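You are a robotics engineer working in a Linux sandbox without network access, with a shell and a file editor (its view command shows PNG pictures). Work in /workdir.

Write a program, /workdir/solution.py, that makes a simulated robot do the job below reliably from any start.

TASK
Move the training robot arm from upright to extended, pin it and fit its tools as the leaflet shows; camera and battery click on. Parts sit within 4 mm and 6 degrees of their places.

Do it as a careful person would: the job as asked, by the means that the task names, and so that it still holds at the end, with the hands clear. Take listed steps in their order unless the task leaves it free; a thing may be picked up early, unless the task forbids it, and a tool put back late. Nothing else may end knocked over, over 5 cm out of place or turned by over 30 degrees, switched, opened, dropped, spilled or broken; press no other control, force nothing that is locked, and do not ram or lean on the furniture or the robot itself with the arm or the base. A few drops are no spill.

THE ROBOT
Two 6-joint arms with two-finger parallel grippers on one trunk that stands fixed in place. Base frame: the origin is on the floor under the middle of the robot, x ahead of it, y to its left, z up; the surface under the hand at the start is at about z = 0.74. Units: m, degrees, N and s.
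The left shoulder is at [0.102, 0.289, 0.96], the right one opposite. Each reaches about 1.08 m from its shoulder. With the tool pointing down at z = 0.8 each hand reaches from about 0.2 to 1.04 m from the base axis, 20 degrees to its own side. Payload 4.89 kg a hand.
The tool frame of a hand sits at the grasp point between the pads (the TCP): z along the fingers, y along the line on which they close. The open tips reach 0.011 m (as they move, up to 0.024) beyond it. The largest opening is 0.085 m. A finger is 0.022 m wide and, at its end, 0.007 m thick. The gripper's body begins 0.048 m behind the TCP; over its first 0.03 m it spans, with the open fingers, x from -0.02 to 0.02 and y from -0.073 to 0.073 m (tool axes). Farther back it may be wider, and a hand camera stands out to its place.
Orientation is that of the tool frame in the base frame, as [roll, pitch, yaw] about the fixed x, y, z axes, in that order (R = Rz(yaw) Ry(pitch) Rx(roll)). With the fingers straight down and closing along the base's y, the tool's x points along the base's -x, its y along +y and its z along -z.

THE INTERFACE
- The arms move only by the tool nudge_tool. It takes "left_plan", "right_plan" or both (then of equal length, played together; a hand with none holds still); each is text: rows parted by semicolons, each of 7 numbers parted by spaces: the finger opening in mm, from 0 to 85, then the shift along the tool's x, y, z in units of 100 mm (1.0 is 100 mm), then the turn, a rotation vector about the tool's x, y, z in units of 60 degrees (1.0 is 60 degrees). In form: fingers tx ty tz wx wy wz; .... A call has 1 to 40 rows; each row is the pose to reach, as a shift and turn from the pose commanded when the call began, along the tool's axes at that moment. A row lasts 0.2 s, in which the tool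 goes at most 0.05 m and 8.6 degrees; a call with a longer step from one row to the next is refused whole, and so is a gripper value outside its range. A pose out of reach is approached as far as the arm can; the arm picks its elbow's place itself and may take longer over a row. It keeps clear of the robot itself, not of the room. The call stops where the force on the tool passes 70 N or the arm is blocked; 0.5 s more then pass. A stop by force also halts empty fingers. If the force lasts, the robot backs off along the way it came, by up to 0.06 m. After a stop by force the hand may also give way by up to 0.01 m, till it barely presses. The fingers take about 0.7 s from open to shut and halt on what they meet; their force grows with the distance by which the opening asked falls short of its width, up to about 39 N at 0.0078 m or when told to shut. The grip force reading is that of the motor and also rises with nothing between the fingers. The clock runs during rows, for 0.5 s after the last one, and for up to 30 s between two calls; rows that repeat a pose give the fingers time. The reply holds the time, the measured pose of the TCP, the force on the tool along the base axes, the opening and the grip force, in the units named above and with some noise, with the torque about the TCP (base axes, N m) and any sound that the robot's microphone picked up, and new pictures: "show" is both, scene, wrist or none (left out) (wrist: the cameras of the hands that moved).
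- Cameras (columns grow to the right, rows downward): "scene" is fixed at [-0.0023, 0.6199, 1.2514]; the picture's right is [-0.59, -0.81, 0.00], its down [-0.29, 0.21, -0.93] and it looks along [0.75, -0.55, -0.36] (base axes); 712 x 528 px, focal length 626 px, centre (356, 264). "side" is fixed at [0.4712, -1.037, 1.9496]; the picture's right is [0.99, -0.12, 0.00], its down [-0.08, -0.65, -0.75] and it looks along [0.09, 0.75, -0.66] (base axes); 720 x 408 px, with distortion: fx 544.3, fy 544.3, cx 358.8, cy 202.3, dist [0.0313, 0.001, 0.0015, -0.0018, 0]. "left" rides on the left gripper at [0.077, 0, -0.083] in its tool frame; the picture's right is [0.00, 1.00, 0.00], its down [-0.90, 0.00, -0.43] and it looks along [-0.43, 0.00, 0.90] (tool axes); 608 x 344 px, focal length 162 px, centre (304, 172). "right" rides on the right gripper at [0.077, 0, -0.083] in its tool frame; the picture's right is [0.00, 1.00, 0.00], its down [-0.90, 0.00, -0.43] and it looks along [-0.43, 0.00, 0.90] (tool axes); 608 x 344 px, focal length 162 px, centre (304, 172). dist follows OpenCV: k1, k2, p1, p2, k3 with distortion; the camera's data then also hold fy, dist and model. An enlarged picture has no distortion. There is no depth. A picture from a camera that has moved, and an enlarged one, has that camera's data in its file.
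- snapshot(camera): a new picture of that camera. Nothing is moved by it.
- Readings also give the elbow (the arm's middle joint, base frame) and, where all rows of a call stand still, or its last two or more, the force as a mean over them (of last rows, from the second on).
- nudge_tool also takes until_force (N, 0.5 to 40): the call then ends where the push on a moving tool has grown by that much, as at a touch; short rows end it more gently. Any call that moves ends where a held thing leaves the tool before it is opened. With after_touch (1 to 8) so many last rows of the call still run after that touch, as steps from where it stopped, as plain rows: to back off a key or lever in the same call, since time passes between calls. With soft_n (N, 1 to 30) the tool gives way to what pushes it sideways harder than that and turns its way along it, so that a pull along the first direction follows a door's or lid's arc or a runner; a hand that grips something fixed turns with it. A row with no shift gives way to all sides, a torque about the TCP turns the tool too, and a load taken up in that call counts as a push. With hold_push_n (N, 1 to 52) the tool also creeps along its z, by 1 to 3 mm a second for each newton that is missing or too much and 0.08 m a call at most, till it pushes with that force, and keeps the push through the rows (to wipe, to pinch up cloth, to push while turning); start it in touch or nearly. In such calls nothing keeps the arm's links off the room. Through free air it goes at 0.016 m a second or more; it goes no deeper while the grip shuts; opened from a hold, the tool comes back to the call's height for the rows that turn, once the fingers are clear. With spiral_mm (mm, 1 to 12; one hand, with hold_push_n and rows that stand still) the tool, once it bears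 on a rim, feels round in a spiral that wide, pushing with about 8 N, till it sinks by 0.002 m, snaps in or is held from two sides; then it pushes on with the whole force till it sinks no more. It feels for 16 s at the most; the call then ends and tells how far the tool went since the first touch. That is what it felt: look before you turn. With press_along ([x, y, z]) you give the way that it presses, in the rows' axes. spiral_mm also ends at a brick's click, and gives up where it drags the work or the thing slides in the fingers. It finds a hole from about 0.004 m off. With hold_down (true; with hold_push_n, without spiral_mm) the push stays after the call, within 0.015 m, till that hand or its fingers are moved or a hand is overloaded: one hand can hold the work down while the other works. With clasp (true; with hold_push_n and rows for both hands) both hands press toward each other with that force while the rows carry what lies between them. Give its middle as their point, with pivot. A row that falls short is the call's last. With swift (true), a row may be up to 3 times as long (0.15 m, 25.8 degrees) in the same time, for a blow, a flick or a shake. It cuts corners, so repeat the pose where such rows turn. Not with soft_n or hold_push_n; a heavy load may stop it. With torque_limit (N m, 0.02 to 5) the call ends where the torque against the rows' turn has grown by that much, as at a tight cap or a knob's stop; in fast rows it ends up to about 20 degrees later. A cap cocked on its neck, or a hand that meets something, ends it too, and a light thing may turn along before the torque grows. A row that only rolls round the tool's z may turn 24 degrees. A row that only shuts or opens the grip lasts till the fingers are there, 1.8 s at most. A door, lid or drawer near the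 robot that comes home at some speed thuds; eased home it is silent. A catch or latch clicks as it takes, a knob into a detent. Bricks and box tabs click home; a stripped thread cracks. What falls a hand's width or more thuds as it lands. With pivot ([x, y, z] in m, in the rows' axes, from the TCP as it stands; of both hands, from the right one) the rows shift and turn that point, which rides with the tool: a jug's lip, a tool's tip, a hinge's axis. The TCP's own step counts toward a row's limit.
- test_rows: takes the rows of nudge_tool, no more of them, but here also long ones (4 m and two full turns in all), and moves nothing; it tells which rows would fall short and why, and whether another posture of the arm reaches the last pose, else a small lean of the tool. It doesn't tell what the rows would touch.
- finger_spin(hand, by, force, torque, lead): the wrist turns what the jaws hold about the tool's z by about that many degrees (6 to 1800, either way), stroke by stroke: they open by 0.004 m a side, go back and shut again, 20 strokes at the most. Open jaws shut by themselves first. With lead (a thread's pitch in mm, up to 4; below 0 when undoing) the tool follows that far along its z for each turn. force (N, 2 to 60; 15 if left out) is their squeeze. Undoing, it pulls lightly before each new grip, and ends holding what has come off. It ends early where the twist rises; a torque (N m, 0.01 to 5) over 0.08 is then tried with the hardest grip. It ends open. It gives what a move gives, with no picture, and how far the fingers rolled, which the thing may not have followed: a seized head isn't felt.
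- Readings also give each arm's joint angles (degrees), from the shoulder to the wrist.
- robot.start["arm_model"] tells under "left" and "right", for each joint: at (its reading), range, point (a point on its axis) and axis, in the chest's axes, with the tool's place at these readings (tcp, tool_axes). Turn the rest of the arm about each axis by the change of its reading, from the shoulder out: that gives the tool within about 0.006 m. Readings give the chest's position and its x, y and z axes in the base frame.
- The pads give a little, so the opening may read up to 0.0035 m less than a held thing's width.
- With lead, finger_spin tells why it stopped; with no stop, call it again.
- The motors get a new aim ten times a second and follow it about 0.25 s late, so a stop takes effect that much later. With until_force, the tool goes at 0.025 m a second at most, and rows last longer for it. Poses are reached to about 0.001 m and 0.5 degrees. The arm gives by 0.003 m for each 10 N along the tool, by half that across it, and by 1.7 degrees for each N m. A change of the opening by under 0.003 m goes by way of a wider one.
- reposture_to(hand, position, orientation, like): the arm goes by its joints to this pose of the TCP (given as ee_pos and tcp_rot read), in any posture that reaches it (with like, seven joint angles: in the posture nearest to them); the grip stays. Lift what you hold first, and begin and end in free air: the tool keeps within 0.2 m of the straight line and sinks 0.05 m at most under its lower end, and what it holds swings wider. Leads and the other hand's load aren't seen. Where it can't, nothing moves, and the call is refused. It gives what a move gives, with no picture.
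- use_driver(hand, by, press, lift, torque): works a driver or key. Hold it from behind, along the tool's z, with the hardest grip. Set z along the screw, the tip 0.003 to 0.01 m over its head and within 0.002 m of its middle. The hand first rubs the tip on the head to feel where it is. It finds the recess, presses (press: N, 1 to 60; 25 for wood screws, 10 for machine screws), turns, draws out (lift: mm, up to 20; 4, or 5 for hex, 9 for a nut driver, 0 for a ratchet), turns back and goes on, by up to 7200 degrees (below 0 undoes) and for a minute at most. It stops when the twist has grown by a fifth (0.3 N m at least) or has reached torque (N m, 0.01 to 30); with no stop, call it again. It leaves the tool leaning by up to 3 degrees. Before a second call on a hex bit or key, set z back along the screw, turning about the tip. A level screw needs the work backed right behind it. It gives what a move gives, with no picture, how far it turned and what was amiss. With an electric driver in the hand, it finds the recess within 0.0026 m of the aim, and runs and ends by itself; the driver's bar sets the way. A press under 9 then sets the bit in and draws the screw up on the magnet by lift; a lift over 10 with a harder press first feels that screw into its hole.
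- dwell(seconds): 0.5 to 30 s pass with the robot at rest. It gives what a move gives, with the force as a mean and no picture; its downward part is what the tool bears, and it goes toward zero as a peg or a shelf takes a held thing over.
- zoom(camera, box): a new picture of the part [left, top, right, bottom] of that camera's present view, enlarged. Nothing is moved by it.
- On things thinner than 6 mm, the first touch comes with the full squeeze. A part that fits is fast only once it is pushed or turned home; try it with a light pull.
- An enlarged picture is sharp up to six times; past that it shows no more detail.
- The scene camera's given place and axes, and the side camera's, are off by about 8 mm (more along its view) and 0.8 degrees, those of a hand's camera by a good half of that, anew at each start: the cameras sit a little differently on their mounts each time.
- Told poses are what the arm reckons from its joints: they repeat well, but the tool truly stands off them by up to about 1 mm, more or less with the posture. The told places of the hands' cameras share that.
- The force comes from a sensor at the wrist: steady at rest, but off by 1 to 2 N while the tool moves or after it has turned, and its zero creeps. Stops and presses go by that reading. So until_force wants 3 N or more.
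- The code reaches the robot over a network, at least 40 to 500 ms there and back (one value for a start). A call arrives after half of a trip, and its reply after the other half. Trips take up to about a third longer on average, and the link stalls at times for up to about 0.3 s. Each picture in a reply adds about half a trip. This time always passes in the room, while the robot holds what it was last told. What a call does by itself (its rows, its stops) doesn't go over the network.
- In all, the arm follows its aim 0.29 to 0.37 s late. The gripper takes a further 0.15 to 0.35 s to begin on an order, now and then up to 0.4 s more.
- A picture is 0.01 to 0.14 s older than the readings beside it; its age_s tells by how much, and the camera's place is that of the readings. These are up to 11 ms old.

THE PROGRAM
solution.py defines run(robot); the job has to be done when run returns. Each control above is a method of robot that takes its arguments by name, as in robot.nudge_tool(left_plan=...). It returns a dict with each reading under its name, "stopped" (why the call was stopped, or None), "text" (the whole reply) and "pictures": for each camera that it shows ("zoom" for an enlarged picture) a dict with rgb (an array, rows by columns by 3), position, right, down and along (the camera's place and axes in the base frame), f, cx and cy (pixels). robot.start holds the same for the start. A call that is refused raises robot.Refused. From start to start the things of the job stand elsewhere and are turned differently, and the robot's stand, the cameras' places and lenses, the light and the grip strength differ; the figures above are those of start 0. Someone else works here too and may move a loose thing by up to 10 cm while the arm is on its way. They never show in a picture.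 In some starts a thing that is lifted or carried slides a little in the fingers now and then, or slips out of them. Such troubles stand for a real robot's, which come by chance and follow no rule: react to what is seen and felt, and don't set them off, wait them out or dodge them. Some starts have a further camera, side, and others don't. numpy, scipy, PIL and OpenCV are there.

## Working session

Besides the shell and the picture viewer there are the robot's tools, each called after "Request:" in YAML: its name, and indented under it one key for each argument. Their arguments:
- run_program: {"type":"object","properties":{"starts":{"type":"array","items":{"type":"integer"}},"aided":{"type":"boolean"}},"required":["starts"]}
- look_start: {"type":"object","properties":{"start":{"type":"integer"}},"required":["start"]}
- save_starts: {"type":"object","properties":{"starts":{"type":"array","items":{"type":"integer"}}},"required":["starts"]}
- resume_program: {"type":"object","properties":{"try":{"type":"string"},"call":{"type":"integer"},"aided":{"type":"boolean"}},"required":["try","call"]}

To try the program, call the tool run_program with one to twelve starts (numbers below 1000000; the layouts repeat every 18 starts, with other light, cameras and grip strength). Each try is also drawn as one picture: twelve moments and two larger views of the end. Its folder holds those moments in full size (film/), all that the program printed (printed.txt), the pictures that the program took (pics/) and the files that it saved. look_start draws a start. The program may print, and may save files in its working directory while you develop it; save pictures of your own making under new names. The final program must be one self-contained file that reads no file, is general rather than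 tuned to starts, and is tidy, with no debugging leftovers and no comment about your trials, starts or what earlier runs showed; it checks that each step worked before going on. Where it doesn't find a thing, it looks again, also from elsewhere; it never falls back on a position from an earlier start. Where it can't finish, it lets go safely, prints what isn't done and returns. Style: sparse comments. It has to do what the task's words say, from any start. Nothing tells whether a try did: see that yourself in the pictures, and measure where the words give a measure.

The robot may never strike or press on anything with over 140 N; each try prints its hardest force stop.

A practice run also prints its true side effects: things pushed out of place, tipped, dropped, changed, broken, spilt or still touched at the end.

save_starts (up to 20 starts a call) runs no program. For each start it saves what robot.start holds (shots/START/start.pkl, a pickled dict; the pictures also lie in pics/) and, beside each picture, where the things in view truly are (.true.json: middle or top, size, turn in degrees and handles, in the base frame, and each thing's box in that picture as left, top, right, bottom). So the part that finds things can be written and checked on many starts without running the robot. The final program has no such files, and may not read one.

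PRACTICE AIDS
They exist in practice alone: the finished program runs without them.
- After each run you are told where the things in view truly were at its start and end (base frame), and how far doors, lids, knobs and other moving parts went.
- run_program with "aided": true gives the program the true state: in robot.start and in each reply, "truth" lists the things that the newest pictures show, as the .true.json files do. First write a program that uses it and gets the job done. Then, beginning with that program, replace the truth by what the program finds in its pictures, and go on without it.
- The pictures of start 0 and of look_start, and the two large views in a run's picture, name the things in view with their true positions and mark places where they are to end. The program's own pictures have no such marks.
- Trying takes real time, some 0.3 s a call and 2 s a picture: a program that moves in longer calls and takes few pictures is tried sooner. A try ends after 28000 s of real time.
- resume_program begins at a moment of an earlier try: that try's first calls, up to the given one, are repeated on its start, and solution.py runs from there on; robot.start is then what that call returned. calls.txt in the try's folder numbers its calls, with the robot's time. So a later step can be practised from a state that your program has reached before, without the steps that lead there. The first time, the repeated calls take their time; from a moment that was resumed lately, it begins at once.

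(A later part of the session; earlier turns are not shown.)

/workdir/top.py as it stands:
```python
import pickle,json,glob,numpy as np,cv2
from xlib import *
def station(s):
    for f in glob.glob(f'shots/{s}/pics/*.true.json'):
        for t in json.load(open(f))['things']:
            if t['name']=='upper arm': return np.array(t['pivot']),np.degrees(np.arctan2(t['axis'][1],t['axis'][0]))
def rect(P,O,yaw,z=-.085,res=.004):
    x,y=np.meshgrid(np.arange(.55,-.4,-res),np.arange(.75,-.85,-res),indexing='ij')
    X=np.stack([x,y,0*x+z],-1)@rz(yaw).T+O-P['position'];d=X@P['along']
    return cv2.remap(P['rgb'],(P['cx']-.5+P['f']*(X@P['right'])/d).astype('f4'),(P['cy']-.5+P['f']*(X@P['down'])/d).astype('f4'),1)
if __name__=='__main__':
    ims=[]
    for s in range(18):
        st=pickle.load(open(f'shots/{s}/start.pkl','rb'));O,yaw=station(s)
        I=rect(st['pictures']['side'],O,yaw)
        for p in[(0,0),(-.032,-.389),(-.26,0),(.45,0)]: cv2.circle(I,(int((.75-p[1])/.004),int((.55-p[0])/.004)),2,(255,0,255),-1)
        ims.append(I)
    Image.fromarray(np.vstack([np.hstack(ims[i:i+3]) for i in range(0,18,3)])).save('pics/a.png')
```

```bash
cd /workdir && ls && wc src/*.py && cat src/a_model.py
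```

```text
e1.py
e2.py
e3.py
e4.py
e5.py
geo.py
k0.npy
m1.py
m2.py
m3.py
meas.py
mont.py
pics
runs
shots
solution.py
src
start0
t1.py
top.py
tr.py
xlib.py
  350  1695 12999 src/a_model.py
  286  1696 14168 src/b_vision.py
  636  3391 27167 total
"""Extends the training arm, pins its joints and fits camera, nutrunner and battery.

Lengths are in mm, angles in degrees, poses are 4x4 matrices. The station frame lies on the
table under the model's shoulder: x along the joint axes, away from the robot, and z up.
"""
import copy
import functools
import itertools
from collections import namedtuple

import cv2
import numpy as np
from scipy import ndimage
from scipy.spatial import ConvexHull
from scipy.spatial.transform import Rotation

X, Y, Z = np.eye(3)
norm = np.linalg.norm


class Trouble(Exception):
    """A step didn't work."""


class Slipped(Trouble):
    """The held part has left the fingers."""


# ---------------------------------------------------------------- poses

def shift(*offset):
    pose = np.eye(4)
    pose[:3, 3] = np.ravel(offset)
    return pose


def turn(axis, degrees=1.0):
    pose = np.eye(4)
    pose[:3, :3] = cv2.Rodrigues(np.radians(degrees) * np.asarray(axis, float))[0]
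    return pose


def twist(six):
    return shift(six[:3]) @ turn(six[3:])


def inverse(pose):
    back = np.eye(4)
    back[:3, :3] = pose[:3, :3].T
    back[:3, 3] = -pose[:3, 3] @ pose[:3, :3]
    return back


def apply(pose, points):
    return np.asarray(points, float) @ pose[:3, :3].T + pose[:3, 3]


def rotation_vector(pose):
    return Rotation.from_matrix(pose[:3, :3]).as_rotvec(degrees=True)


def distance(a, b):
    return norm(a[:3, 3] - b[:3, 3])


def swing(a, b):
    return np.degrees(np.arccos(np.clip((np.sum(a[:3, :3] * b[:3, :3]) - 1) / 2, -1, 1)))


def angle(u, v):
    return np.degrees(np.arccos(np.clip(u @ v, -1, 1)))


def unit(v):
    return v / np.maximum(norm(v, axis=-1, keepdims=True), 1e-9)


def tipping(u, v):
    """The shortest turn from direction u to direction v, as a rotation vector."""
    return unit(np.cross(u, v)) * angle(u, v)


def pointing(yaw=0, tilt=0):
    """Fingers down, then tilted forward and turned about the vertical."""
    return turn(Z, yaw) @ turn(Y, 180 - tilt)


# ---------------------------------------------------------------- shapes

class Solid:
    """A convex body, for drawing, hiding and keeping clear of."""

    def __init__(self, colour, points, is_round=False):
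        self.colour, self.is_round = colour, is_round
        low, high = points.min(0), points.max(0)
        self.half = (high - low) / 2
        self.pose = shift((high + low) / 2)
        self.points = points - self.pose[:3, 3]
        self.radius = norm(self.points, axis=1).max()
        self.planes = np.unique(ConvexHull(self.points).equations.round(5), axis=0)
        self.padding = 0

    def at(self, pose, padding=None):
        moved = copy.copy(self)
        moved.pose = pose @ self.pose
        if padding is not None:
            moved.padding = padding
        return moved


def placed(solids, pose, padding=None):
    return [solid.at(pose, padding) for solid in solids]


def box(colour, x, y, z, bevel=0.0):
    corners = np.array(list(itertools.product(x, y, z)), float)
    inward = np.sign(corners.mean(0) - corners) * bevel
    return Solid(colour, np.vstack([corners + inward * (1 - axis) for axis in (X, Y, Z)]))


def lathe(colour, *profile):
    """A round body about z, from pairs of height and radius."""
    t = np.linspace(0, 2 * np.pi, 48, endpoint=False)
    rings = [np.c_[r * np.cos(t), r * np.sin(t), np.full_like(t, z)] for z, r in profile]
    return Solid(colour, np.vstack(rings), is_round=True)


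def cast(origin, rays, solids):
    """Index of the first solid on each ray (-1 for none), and its distance."""
    first, depth = np.full(len(rays), -1), np.full(len(rays), np.inf)
    for i, solid in enumerate(solids):
        towards = solid.pose[:3, 3] - origin
        near = np.flatnonzero(towards @ towards - (rays @ towards) ** 2 < solid.radius ** 2)
        if not len(near):
            continue
        normals = solid.planes[:, :3] @ solid.pose[:3, :3].T
        rate = rays[near] @ normals.T + 1e-12
        reach = (normals @ towards - solid.planes[:, 3]) / rate
        enter = np.where(rate < 0, reach, -np.inf).max(1)
        leave = np.where(rate > 0, reach, np.inf).min(1)
        hit = (enter > 0) & (enter < leave) & (enter < depth[near])
        first[near[hit]], depth[near[hit]] = i, enter[hit]
    return first, depth


def colours_of(solids):
    return np.array([solid.colour for solid in solids] + ['none'])


class Obstacles:
    def __init__(self, solids):
        self.back = np.array([inverse(s.pose)[:3] for s in solids])
        self.half = np.array([s.half for s in solids])[:, :, None]
        self.round = np.array([s.is_round for s in solids])
        self.padding = np.array([s.padding for s in solids])

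    def gaps(self, balls):
        """For each solid, its distance from the nearest of the balls (x, y, z, radius)."""
        local = self.back[:, :, :3] @ balls[:, :3].T + self.back[:, :, 3:]
        out = np.abs(local) - self.half
        out[self.round, 0] = norm(local[self.round, :2], axis=1) - self.half[self.round, 0]
        out[self.round, 1] = -np.inf
        apart = norm(np.maximum(out, 0), axis=1) + np.minimum(out.max(1), 0)
        return (apart - balls[:, 3]).min(1) - self.padding


def carry_balls(pose, balls):
    return np.c_[apply(pose, balls[:, :3]), balls[:, 3]]


# ---------------------------------------------------------------- the station

TABLE_HEIGHT = 740
TABLE_X, TABLE_Y = (-260, 440), (-750, 550)
PLATE_X, PLATE_Y, PLATE_TOP = (-51, 72), (-320, 55), 10
JOINTS = ('shoulder', 'elbow', 'wrist')
EXTENDED = (50, 55, 75)


def link_frames(angles):
    frames, pose = [], np.eye(4)
    for length, bend in zip((85, 140, 130), angles):
        pose = pose @ shift(0, 0, length) @ turn(X, bend)
        frames.append(pose)
    return frames


def hub(radius):
    return placed([lathe('orange', (-13, radius), (13, radius)),
                   lathe('dark', (-13.8, 8), (-13, 8))], turn(Y, 90))


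def hub_back(radius):
    return lathe('dark', (15, radius), (41, radius)).at(turn(Y, 90))


SHOULDER, ELBOW, WRIST = link_frames(EXTENDED)
LINK_MARKS = (
    hub(31) + placed(hub(31), shift(0, 0, 140)),
    placed(hub(27), shift(0, 0, 130)),
    [lathe('orange', (-9.5, 16.5), (9.5, 16.5)).at(shift(0, 52, 0))])
LINK_BODIES = (
    [lathe('white', (25, 11), (115, 11))],
    [hub_back(31), hub_back(27).at(shift(0, 0, 130)),
     lathe('white', (25, 11), (110, 11)).at(shift(28, 0, 0)),
     box('dark', (16, 40), (-184, -158), (160, 183)).at(inverse(ELBOW)),
     box('steel', (22.5, 33.5), (-176.5, -165.5), (183, 191)).at(inverse(ELBOW))],
    [box('orange', (-8, 8), (24, 39), (-8.5, 8.5))])
LABEL = box('orange', (-40, -10), (-215, -65), (10.2, 10.5))
FIXTURES = [
    box('table', TABLE_X, TABLE_Y, (-40, 0)),
    box('dark', PLATE_X, PLATE_Y, (0, PLATE_TOP)),
    lathe('dark', (10, 40), (20, 40)).at(shift(20, 0, 0)),
    lathe('dark', (20, 32), (54, 32)).at(shift(20, 0, 0)),
    hub_back(31).at(shift(0, 0, 85)),
    box('mixed', (-29, 29), (-315, -255), (10, 43)),
    box('white', (-20, 20), (97, 233), (0, 50)),
    box('blue', (455, 500), (-800, 600), (0, 620)).at(np.eye(4), 15),
    box('mixed', (235, 425), (-670, -540), (0, 85)).at(np.eye(4), 10)]
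TUBE_POSE = shift(-30, -390, 0)
TUBE = lathe('white', (0, 17), (95, 17)).at(TUBE_POSE)
TUBE_MOUTH = lathe('mixed', (95, 12.5), (95.1, 12.5)).at(TUBE_POSE)

# The leaflet's frame lies in the middle of its lower edge.
SHEET = turn(Y, 29)
LEAFLET = [box('mixed', (-2, 6), (-215, 215), (0, 310)).at(SHEET),
           box('mixed', (70, 190), (-210, 210), (0, 110))]
ROBOT_STAND = [box('dark', (-120, 170), (-560, 560), (600, 805)),
               lathe('dark', (800, 70), (1800, 70))]


# ---------------------------------------------------------------- the parts
# A part's z axis points out of its seat.

Grip = namedtuple('Grip', 'point across width depth cost')
Seat = namedtuple('Seat', 'pose entry')


class Part:
    def __init__(self, name, solids, grips, rests, is_round=True, clicks=False, padding=4):
        self.name, self.solids, self.grips = name, solids, grips
        self.is_round, self.clicks, self.padding = is_round, clicks, padding
        self.colours = [c for c in dict.fromkeys(s.colour for s in solids) if c != 'steel']
        self.points = np.vstack([apply(s.pose, s.points) for s in solids])
        self.middle = (self.points.min(0) + self.points.max(0)) / 2
        self.radius = norm(self.points - self.middle, axis=1).max()
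        self.rests = [shift(0, 0, -apply(r, self.points)[:, 2].min()) @ r for r in rests]
        self.pose = None
        self.seat = None
        self.fallen = False
        self.fitted = False

    def centre(self, pose=None):
        return apply(self.pose if pose is None else pose, self.middle)

    def spins(self):
        return [turn(Z, a) for a in (range(0, 360, 15) if self.is_round else [0])]

    def offset(self, pose, other):
        """Distance and turn between two poses of the part."""
        turned = angle(pose[:3, 2], other[:3, 2]) if self.is_round else swing(pose, other)
        return norm(self.centre(pose) - self.centre(other)), turned


UPRIGHT, LYING, UPSIDE_DOWN = np.eye(4), turn(Y, -90), turn(Y, 180)


def lock_pin():
    return Part(
        'pin',
        [lathe('red', (0, 8.2), (0.8, 9), (20.8, 9), (22, 7.8)),
         lathe('steel', (-38, 2.4), (-36, 3.6), (0, 3.6))],
        [Grip((0, 0, 15.8), 0, 18, 10, 0), Grip((0, 0, 15.8), 0, 18, 4, 1.5)],
        [LYING, UPSIDE_DOWN], padding=1)


def vision_camera():
    return Part(
        'camera',
        [box('blue', (-16, 16), (-13, 13), (0, 28), bevel=0.6),
         lathe('dark', (16, 9), (28, 9)).at(shift(0, 0, 16) @ turn(Y, 90))],
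        [Grip(point, across + flip, width, depth, cost + extra)
         for point, across, width, cost in (((0, 0, 16), 0, 26, 0), ((6, 0, 16), 90, 44, 4))
         for depth, extra in ((10, 0), (3, 1.5)) for flip in (0, 180)],
        [UPRIGHT, LYING, turn(Y, 90), turn(X, 90), turn(X, -90), UPSIDE_DOWN],
        is_round=False, clicks=True)


def nutrunner():
    return Part(
        'nutrunner',
        [lathe('teal', (94, 13.8), (136, 13.8)), lathe('teal', (136, 15), (144, 15)),
         lathe('teal', (144, 6), (151, 6), (152, 5)), lathe('steel', (90, 15), (94, 15)),
         lathe('steel', (42, 6), (50, 11), (90, 11)), lathe('dark', (19, 3.5), (42, 3.5)),
         lathe('dark', (0, 7.5), (16, 7.5), (19, 3.5))],
        [Grip((0, 0, 126), 0, 30, 10, 0), Grip((0, 0, 114), 0, 28, 5, 1.5)],
        [UPRIGHT, LYING], padding=10)


def battery():
    return Part(
        'battery',
        [lathe('dark', (0, 14.2), (0.8, 15), (18, 15)), lathe('orange', (18, 15.05), (23, 15.05)),
         lathe('dark', (23, 15), (29, 15), (31, 13))],
        [Grip((0, 0, 16), 0, 30, 10, 0), Grip((0, 0, 16), 0, 30, 4, 1.5)],
        [UPRIGHT, LYING, UPSIDE_DOWN], clicks=True)


PIN_RACK = [Seat(shift(-20.7, y, 33.3) @ LYING, 38) for y in (115, 165, 215)]
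PIN_HOLES = [Seat(shift(frame[:3, 3] + apply(turn(X, bearing), (-13, radius, 0))) @ LYING, 38)
             for frame, radius, bearing in ((SHOULDER, 21, 30), (ELBOW, 21, 85), (WRIST, 17.5, 80))]
CAMERA_SEAT = Seat(shift(28, -171, 183) @ turn(Z, -90), 8)
RING_SEAT = Seat(shift(0, -284.8, 61), 90)
BATTERY_SEAT = Seat(RING_SEAT.pose @ shift(0, 0, 144), 8)
TUBE_SEAT = Seat(TUBE_POSE @ shift(0, 0, 5), 90)


# ---------------------------------------------------------------- the gripper

def tip_reach(opening):
    """How far the fingertips stand beyond the TCP."""
    return np.sqrt(57.15 ** 2 - (opening / 2 - 5.1) ** 2) - 32.4


@functools.cache
def gripper_solids(opening):
    """What the gripper hides from its own camera."""
    y, tip = opening / 2, tip_reach(opening)
    finger = [box('gripper', (-12, 12), (y - 0.4, y + 9), (tip - 40, tip + 1)),
              box('gripper', (-12, 12), (y + 6, y + 17), (tip - 45, tip - 2)),
              box('gripper', (-21, 21), (y + 1, y + 38), (tip - 110, tip - 43)),
              box('gripper', (-21, 21), (-7, 12), (-5, 60)).at(
                  shift(0, 13, -83) @ turn(X, -np.degrees(np.arcsin((y - 5.1) / 57.15))))]
    return finger + placed(finger, turn(Z, 180)) + [lathe('gripper', (-160, 40), (-68, 40))]


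@functools.cache
def gripper_balls(opening):
    """Balls that cover the gripper, its camera and a margin."""
    y, tip = opening / 2, tip_reach(opening)
    finger = [(x, y + d, tip - 0.5, 0.5) for x in (-10.5, 0, 10.5) for d in (0.5, 6.5)]
    finger += [(x, y + 3.7, tip - up, 3.7) for x in (-7.3, 7.3) for up in (5, 12, 20, 28, 36)]
    finger += [(x, y + 8, tip - up, 7) for x in (-3, 3) for up in (16, 28, 40)]
    finger += [(x, side, tip - up, 13) for x in (-8, 8) for side, up in
               ((y + 10, 56), (y + 21, 63), (y / 2 + 37, 80), (52 + y / 8, 98), (18, 92))]
    body = [(0, 0, -108, 44), (0, 0, -140, 44), (0, 0, -175, 46), (-46, 0, -118, 28),
            (55, 0, -112, 20), (84, 0, -95, 28)]
    return np.array(finger + [(x, -side, z, r) for x, side, z, r in finger] + body)
```

```bash
cd /workdir && cat src/b_vision.py && cat t1.py
```

```text
# ---------------------------------------------------------------- seeing

TABLE_COLOUR = np.array([128, 140, 133])


class Eye:
    """What has been learnt about one camera: its colour cast and how it sits on its mount."""

    def __init__(self):
        self.gain = np.ones(3)
        self.mount = np.zeros(6)


class View:
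    def __init__(self, picture, eye, gripper=()):
        self.eye, self.gripper = eye, list(gripper)
        self.f = picture['f']
        self.middle = np.array([picture['cx'], picture['cy']]) - 0.5
        self.raw = np.asarray(picture['rgb'], np.float32)
        self.size = np.array(self.raw.shape[1::-1])
        u, _, vt = np.linalg.svd(np.c_[picture['right'], picture['down'], picture['along']])
        self.told = shift(1000 * np.array(picture['position']))
        self.told[:3, :3] = u @ vt
        self.develop()

    def develop(self):
        self.rgb = cv2.GaussianBlur(self.raw, (0, 0), 0.6) * self.eye.gain.astype(np.float32)
        hue, saturation, value = cv2.split(cv2.cvtColor(self.rgb, cv2.COLOR_RGB2HSV))
        vivid = (saturation > 0.42) & (saturation * value > 20)
        self.masks = {
            'orange': vivid & (hue > 17) & (hue < 62),
            'red': vivid & ((hue < 14) | (hue > 340)),
            'blue': vivid & (hue > 203) & (hue < 250),
            'teal': vivid & (hue > 152) & (hue < 195),
            'dark': (value < 92) & ~vivid,
            'white': (value > 165) & (saturation < 0.25)}

    @property
    def pose(self):
        return self.told @ twist(self.eye.mount)

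    def project(self, points, pose=None):
        local = apply(inverse(self.pose if pose is None else pose), points)
        depth = np.maximum(local[..., 2], 1e-3)
        return self.middle + self.f * local[..., :2] / depth[..., None], depth

    def rays(self, pixels):
        flat = (np.atleast_2d(pixels) - self.middle) / self.f
        return unit(np.c_[flat, np.ones(len(flat))]) @ self.pose[:3, :3].T

    def cast(self, pixels, solids):
        return cast(self.pose[:3, 3], self.rays(pixels), solids)

    def at_height(self, pixel, height):
        origin, ray = self.pose[:3, 3], self.rays(pixel)[0]
        return origin + ray * (height - origin[2]) / min(ray[2], -1e-3)

    def contains(self, pixels, margin=0):
        return np.all((pixels >= margin) & (pixels <= self.size - 1 - margin), axis=-1)

    def read(self, image, pixels):
        index = np.clip(np.round(pixels), 0, self.size - 1).astype(int)
        return image[index[..., 1], index[..., 0]]

    def share(self, colour, points, blur):
        """How much of the colour lies around each point; 0 outside the picture."""
        pixels, _ = self.project(points)
        soft = cv2.GaussianBlur(self.masks[colour].astype(np.float32), (0, 0), blur)
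        return self.read(soft, pixels) * self.contains(pixels)

    def sees(self, points, solids):
        points = np.atleast_2d(points)
        pixels, _ = self.project(points)
        _, depth = self.cast(pixels, solids + self.gripper)
        return self.contains(pixels, 2) & (depth > norm(points - self.pose[:3, 3], axis=1) - 3)


def outline(view, solids, others):
    """Yields for each solid its colour and the visible points of its outline, with normals."""
    scene = solids + others + view.gripper
    colours = colours_of(scene)
    for i, solid in enumerate(solids):
        corners = apply(solid.pose, solid.points)
        pixels, depth = view.project(corners)
        if depth.min() < 15 or not view.contains(pixels).any():
            continue
        ring = ConvexHull(pixels).vertices
        ring = np.r_[ring, ring[0]]
        sides = np.diff(pixels[ring], axis=0)
        length = np.r_[0, np.cumsum(norm(sides, axis=1))]
        stops = np.arange(0.5, length[-1], max(2.0, length[-1] / 120))
        points = np.stack([np.interp(stops, length, c) for c in corners[ring].T], axis=1)
        normals = unit(sides[np.searchsorted(length, stops) - 1])[:, ::-1] * (1, -1)
        pixels, depth = view.project(points)
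        inner, _ = view.cast(pixels - 1.2 * normals, scene)
        outer, beside = view.cast(pixels + 2.5 * normals, scene)
        away = norm(points - view.pose[:3, 3], axis=1)
        seen = ((inner == i) & ~np.isin(colours[outer], (solid.colour, 'gripper'))
                & (beside > away - 3 - 8 * depth / view.f) & view.contains(pixels, 4))
        if seen.any():
            yield solid.colour, points[seen], normals[seen]


def snap_to_edges(view, colour, points, normals, reach):
    """For each outline point, the pixel of the matching edge within reach, and if there is one."""
    pixels, depth = view.project(points)
    span = max(2.0, reach * view.f / depth.mean())
    steps = np.arange(-np.ceil(2 * span) - 5, np.ceil(2 * span) + 6) / 2
    lines = (pixels[:, None] + normals[:, None] * steps[:, None]).astype(np.float32)
    rgb = cv2.remap(view.rgb, lines, None, cv2.INTER_CUBIC, borderMode=cv2.BORDER_REPLICATE)
    strength = norm(rgb[:, 6:-4] - rgb[:, 4:-6], axis=2)
    fits = strength > 4
    if colour == 'dark':
        value = rgb.max(2)
        fits &= (value[:, :-10] < 112) & (value[:, 10:] > 1.3 * value[:, :-10] + 6)
        fits &= value[:, 10:] > 62
    elif colour != 'steel':
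        inside = view.read(view.masks[colour], lines)
        fits &= inside[:, :-10] & ~inside[:, 10:]
    fits &= strength >= ndimage.maximum_filter1d(strength, 3, axis=1)
    fits[:, [0, -1]] = False
    steps = steps[5:-5]
    best = (fits * np.sqrt(strength) * np.exp(-(steps / span) ** 2)).argmax(1).clip(1)
    before, peak, after = (strength[np.arange(len(best)), best + k] for k in (-1, 0, 1))
    fine = 0.25 * (after - before) / np.maximum(2 * peak - before - after, 1e-3)
    return pixels + normals * (steps[best] + fine.clip(-0.5, 0.5))[:, None], fits.any(1)


Sighting = namedtuple('Sighting', 'view solids others')
Fit = namedtuple('Fit', 'pose quality')
MOUNT_SPREAD = np.array([5, 5, 7, 0.5, 0.5, 0.5])


def fit_pose(sightings, pose, spread, frame, reaches=(6, 3, 1.5, 1), eye=None):
    """Moves solids till their outlines lie on the edges in the pictures.

    spread tells how far they may shift along and turn about the axes of frame. With eye, that
    camera's mount is fitted too. The quality is the share of the outline that found its edge.
    """
    rest = inverse(frame) @ pose
    spread = np.array(spread, float) if eye is None else np.r_[spread, MOUNT_SPREAD]
    guess = np.zeros(6) if eye is None else np.r_[np.zeros(6), eye.mount]

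    def misses(guess, matches):
        moved, gaps = frame @ twist(guess[:6]) @ rest, []
        for view, points, normals, edges in matches:
            camera = view.pose if eye is None else view.told @ twist(guess[6:])
            pixels, depth = view.project(apply(moved, points), camera)
            gaps.append(np.sum((pixels - edges) * normals, axis=1) / (0.3 + 0.1 * view.f / depth))
        return np.concatenate(gaps)

    for reach in reaches:
        matches, expected = [], 0
        for view, solids, others in sightings:
            rows = []
            for colour, points, normals in outline(view, placed(solids, pose), others):
                edges, found = snap_to_edges(view, colour, points, normals, reach)
                expected += len(points)
                rows.append(np.c_[apply(inverse(pose), points), normals, edges][found])
            if rows:
                matches.append((view, *np.split(np.vstack(rows), (3, 5), axis=1)))
        if sum(len(match[1]) for match in matches) < 12:
            return Fit(pose, 0.0)
        for _ in range(4):
            miss = misses(guess, matches)
            slope = np.stack([(misses(guess + step, matches) - miss) / 0.01
                              for step in 0.01 * np.eye(len(guess))], axis=1)
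            weight = min(1, 40 * len(matches) / len(miss)) / (1 + (miss / (1.5 * reach)) ** 2)
            guess = guess - np.linalg.solve(slope.T * weight @ slope + np.diag(spread ** -2),
                                            slope.T * weight @ miss + guess / spread ** 2)
        pose = frame @ twist(guess[:6]) @ rest
        if eye is not None:
            eye.mount = guess[6:]
    return Fit(pose, np.sum(np.abs(misses(guess, matches)) < 2) / expected)


class Patch:
    """The piece of a picture around a point, to hold poses of a part against."""

    def __init__(self, view, part, point, others):
        self.view, self.part = view, part
        pixel, depth = view.project(point)
        scale = view.f * norm(point - view.pose[:3, 3]) / depth ** 2
        steps = np.arange(-1.7 * part.radius, 1.7 * part.radius, 1.2 + part.radius / 60) * scale
        grid = pixel + np.stack(np.meshgrid(steps, steps), axis=-1).reshape(-1, 2)
        self.pixels = grid[view.contains(grid)]
        self.origin, self.rays = view.pose[:3, 3], view.rays(self.pixels)
        scene = others + view.gripper
        first, self.depth = cast(self.origin, self.rays, scene)
        self.behind = colours_of(scene)[first]
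        self.seen = {c: view.read(view.masks[c], self.pixels) for c in part.colours}
        self.unexplained = {c: seen & ~np.isin(self.behind, (c, 'mixed', 'gripper', 'none'))
                            for c, seen in self.seen.items()}

    def compare(self, pose):
        """Overlap of drawn and seen colours, and the pixel offset between their middles."""
        first, depth = cast(self.origin, self.rays, placed(self.part.solids, pose))
        colours = colours_of(self.part.solids)[np.where(depth < self.depth + 1, first, -1)]
        overlap, total, offset = 0.0, 1e-6, np.zeros(2)
        for colour in self.part.colours:
            drawn = colours == colour
            both = drawn & self.seen[colour]
            seen = both | self.unexplained[colour]
            weight = np.sqrt(drawn.sum())
            overlap += weight * both.sum() / max((drawn | seen).sum(), 1)
            total += weight
            if colour == self.part.colours[0]:
                if drawn.sum() < 25 or not seen.any():
                    return 0.0, offset
                offset = np.median(self.pixels[seen], 0) - np.median(self.pixels[drawn], 0)
        return overlap / total, offset

    def slide(self, pose):
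        """The overlap and the pose after sliding it level onto what is seen."""
        overlap, offset = self.compare(pose)
        point = apply(pose, self.part.solids[0].pose[:3, 3])
        moved = self.view.at_height(self.view.project(point)[0] + offset, point[2])
        slid = shift(moved - point) @ pose
        better = self.compare(slid)[0]
        return (better, slid) if better > overlap else (overlap, pose)


def blobs(view, colour, others):
    """Middle and area of the patches of a colour that the known things don't account for."""
    mask = view.masks[colour].astype(np.uint8)
    for solid in others + view.gripper:
        if solid.colour in (colour, 'gripper'):
            pixels, depth = view.project(apply(solid.pose, solid.points))
            if (depth > 1).sum() > 2:
                hull = cv2.convexHull(pixels[depth > 1].clip(-2e4, 2e4).round().astype(np.int32))
                cv2.fillConvexPoly(mask, hull, 0)
                cv2.polylines(mask, [hull], True, 0, 3)
    _, _, stats, middles = cv2.connectedComponentsWithStats(mask)
    return sorted(zip(middles[1:], stats[1:, cv2.CC_STAT_AREA]), key=lambda blob: -blob[1])


def find_station(views):
    """A rough pose of the upright model, from its three orange hubs, the label and the pins."""
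    grid = np.stack(np.meshgrid(np.arange(250, 1100, 6), np.arange(-900, 900, 6), [TABLE_HEIGHT]),
                    axis=-1).reshape(-1, 3).astype(float)
    score = np.zeros(len(grid))
    for view in views:
        blur = 10 * view.f / norm(view.pose[:3, 3] - (600, 0, 900))
        hubs, links = (np.sqrt([view.share('orange', grid + h * Z, blur) for h in heights])
                       for heights in ((85, 225, 355), (155, 290)))
        score += np.maximum(hubs.sum(0) - links.sum(0), 0)
    marks = [(-25, y, 10) for y in (-90, -140, -190)], [(-32, y, 33) for y in (115, 165, 215)]
    poses = [shift(spot) @ turn(Z, yaw) for spot in grid[np.argsort(-score)[:12]]
             for yaw in range(-100, 101, 2)]
    total = np.repeat(-np.sort(-score)[:12], 101)
    for view, (colour, points) in itertools.product(views, zip(('orange', 'red'), marks)):
        blur = 10 * view.f / distance(view.pose, poses[0])
        total += view.share(colour, np.array([apply(p, points) for p in poses]), blur).sum(1)
    return poses[total.argmax()] if total.max() > 4 else None


def find_leaflet(views, station):
    """The pose of the leaflet in the station frame, from its white sheet."""
    across, up = np.linspace(-195, 195, 9), np.linspace(15, 288, 6)
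    inside = apply(SHEET, [(0, y, z) for y in across for z in up])
    outside = np.vstack([[(-15, y, 0) for y in across],
                         apply(SHEET, [(0, y, 322) for y in across]),
                         apply(SHEET, [(0, y, z) for y in (-228, 228) for z in up])])
    best = np.array([200, 0, 0])
    for span, step in (((180, 520, 50), (20, 20, 10)), ((20, 20, 10), (5, 5, 2))):
        tries = best + np.array(list(itertools.product(
            *(np.arange(-s, s + 1, d) for s, d in zip(span, step)))))
        poses = np.array([station @ shift(x, y, 0) @ turn(Z, yaw) for x, y, yaw in tries])
        score = 0
        for points, sign in ((inside, 1), (outside, -0.8)):
            world = np.einsum('nij,pj->npi', poses[:, :3, :3], points) + poses[:, None, :3, 3]
            score += sign * sum(view.share('white', world, 1.5).mean(1) for view in views)
        best = tries[score.argmax()]
    return shift(*best[:2], 0) @ turn(Z, best[2])


def balance_colours(view, station, solids):
    """Sets the camera's gains so that the bare table has its usual colour."""
    points = apply(station, list(itertools.product(range(-240, 200, 15), range(-600, 500, 15), [0])))
    rgb = view.read(view.raw, view.project(points[view.sees(points, solids)])[0])
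    rgb = rgb[rgb.max(1) > 45]
    if len(rgb) > 50:
        view.eye.gain = TABLE_COLOUR / np.median(rgb, axis=0)
        view.develop()


exec(open('src/a_model.py').read()+open('src/b_vision.py').read())
import pickle,json,glob,time
from top import station
for s in range(18):
    st=pickle.load(open(f'shots/{s}/start.pkl','rb'));O,yaw=station(s);T=shift(O[0]*1000,O[1]*1000,740)@turn(Z,yaw)
    out=[]
    for names in(['scene','left','right','side'],['scene','left','right']):
        vs=[]
        for n in names:
            g=[]
            if n in('left','right'):
                P=shift(np.array(st[n+'_ee_pos'])*1000);P[:3,:3]=Rotation.from_euler('xyz',st[n+'_tcp_rot'],degrees=True).as_matrix();g=placed(gripper_solids(85),P)
            vs.append(View(st['pictures'][n],Eye(),g))
        t=time.time();S=find_station(vs);d=inverse(T)@S
        for v in vs: balance_colours(v,S,placed(FIXTURES,S))
        L=S@find_leaflet(vs,S)
        out.append((d[:2,3].round(),rotation_vector(d)[2].round(),apply(L,(92,0,0))[:2].round(),(rotation_vector(L)[2]-90).round()))
    lf=[(t['centre'],t['yaw']) for f in glob.glob(f'shots/{s}/pics/*.true.json') for t in json.load(open(f))['things'] if t['name']=='leaflet'][:1]
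    print(s,*out[0],'|',*out[1],lf,round(time.time()-t,1),*[v.eye.gain.round(2) for v in vs[1:]])
```

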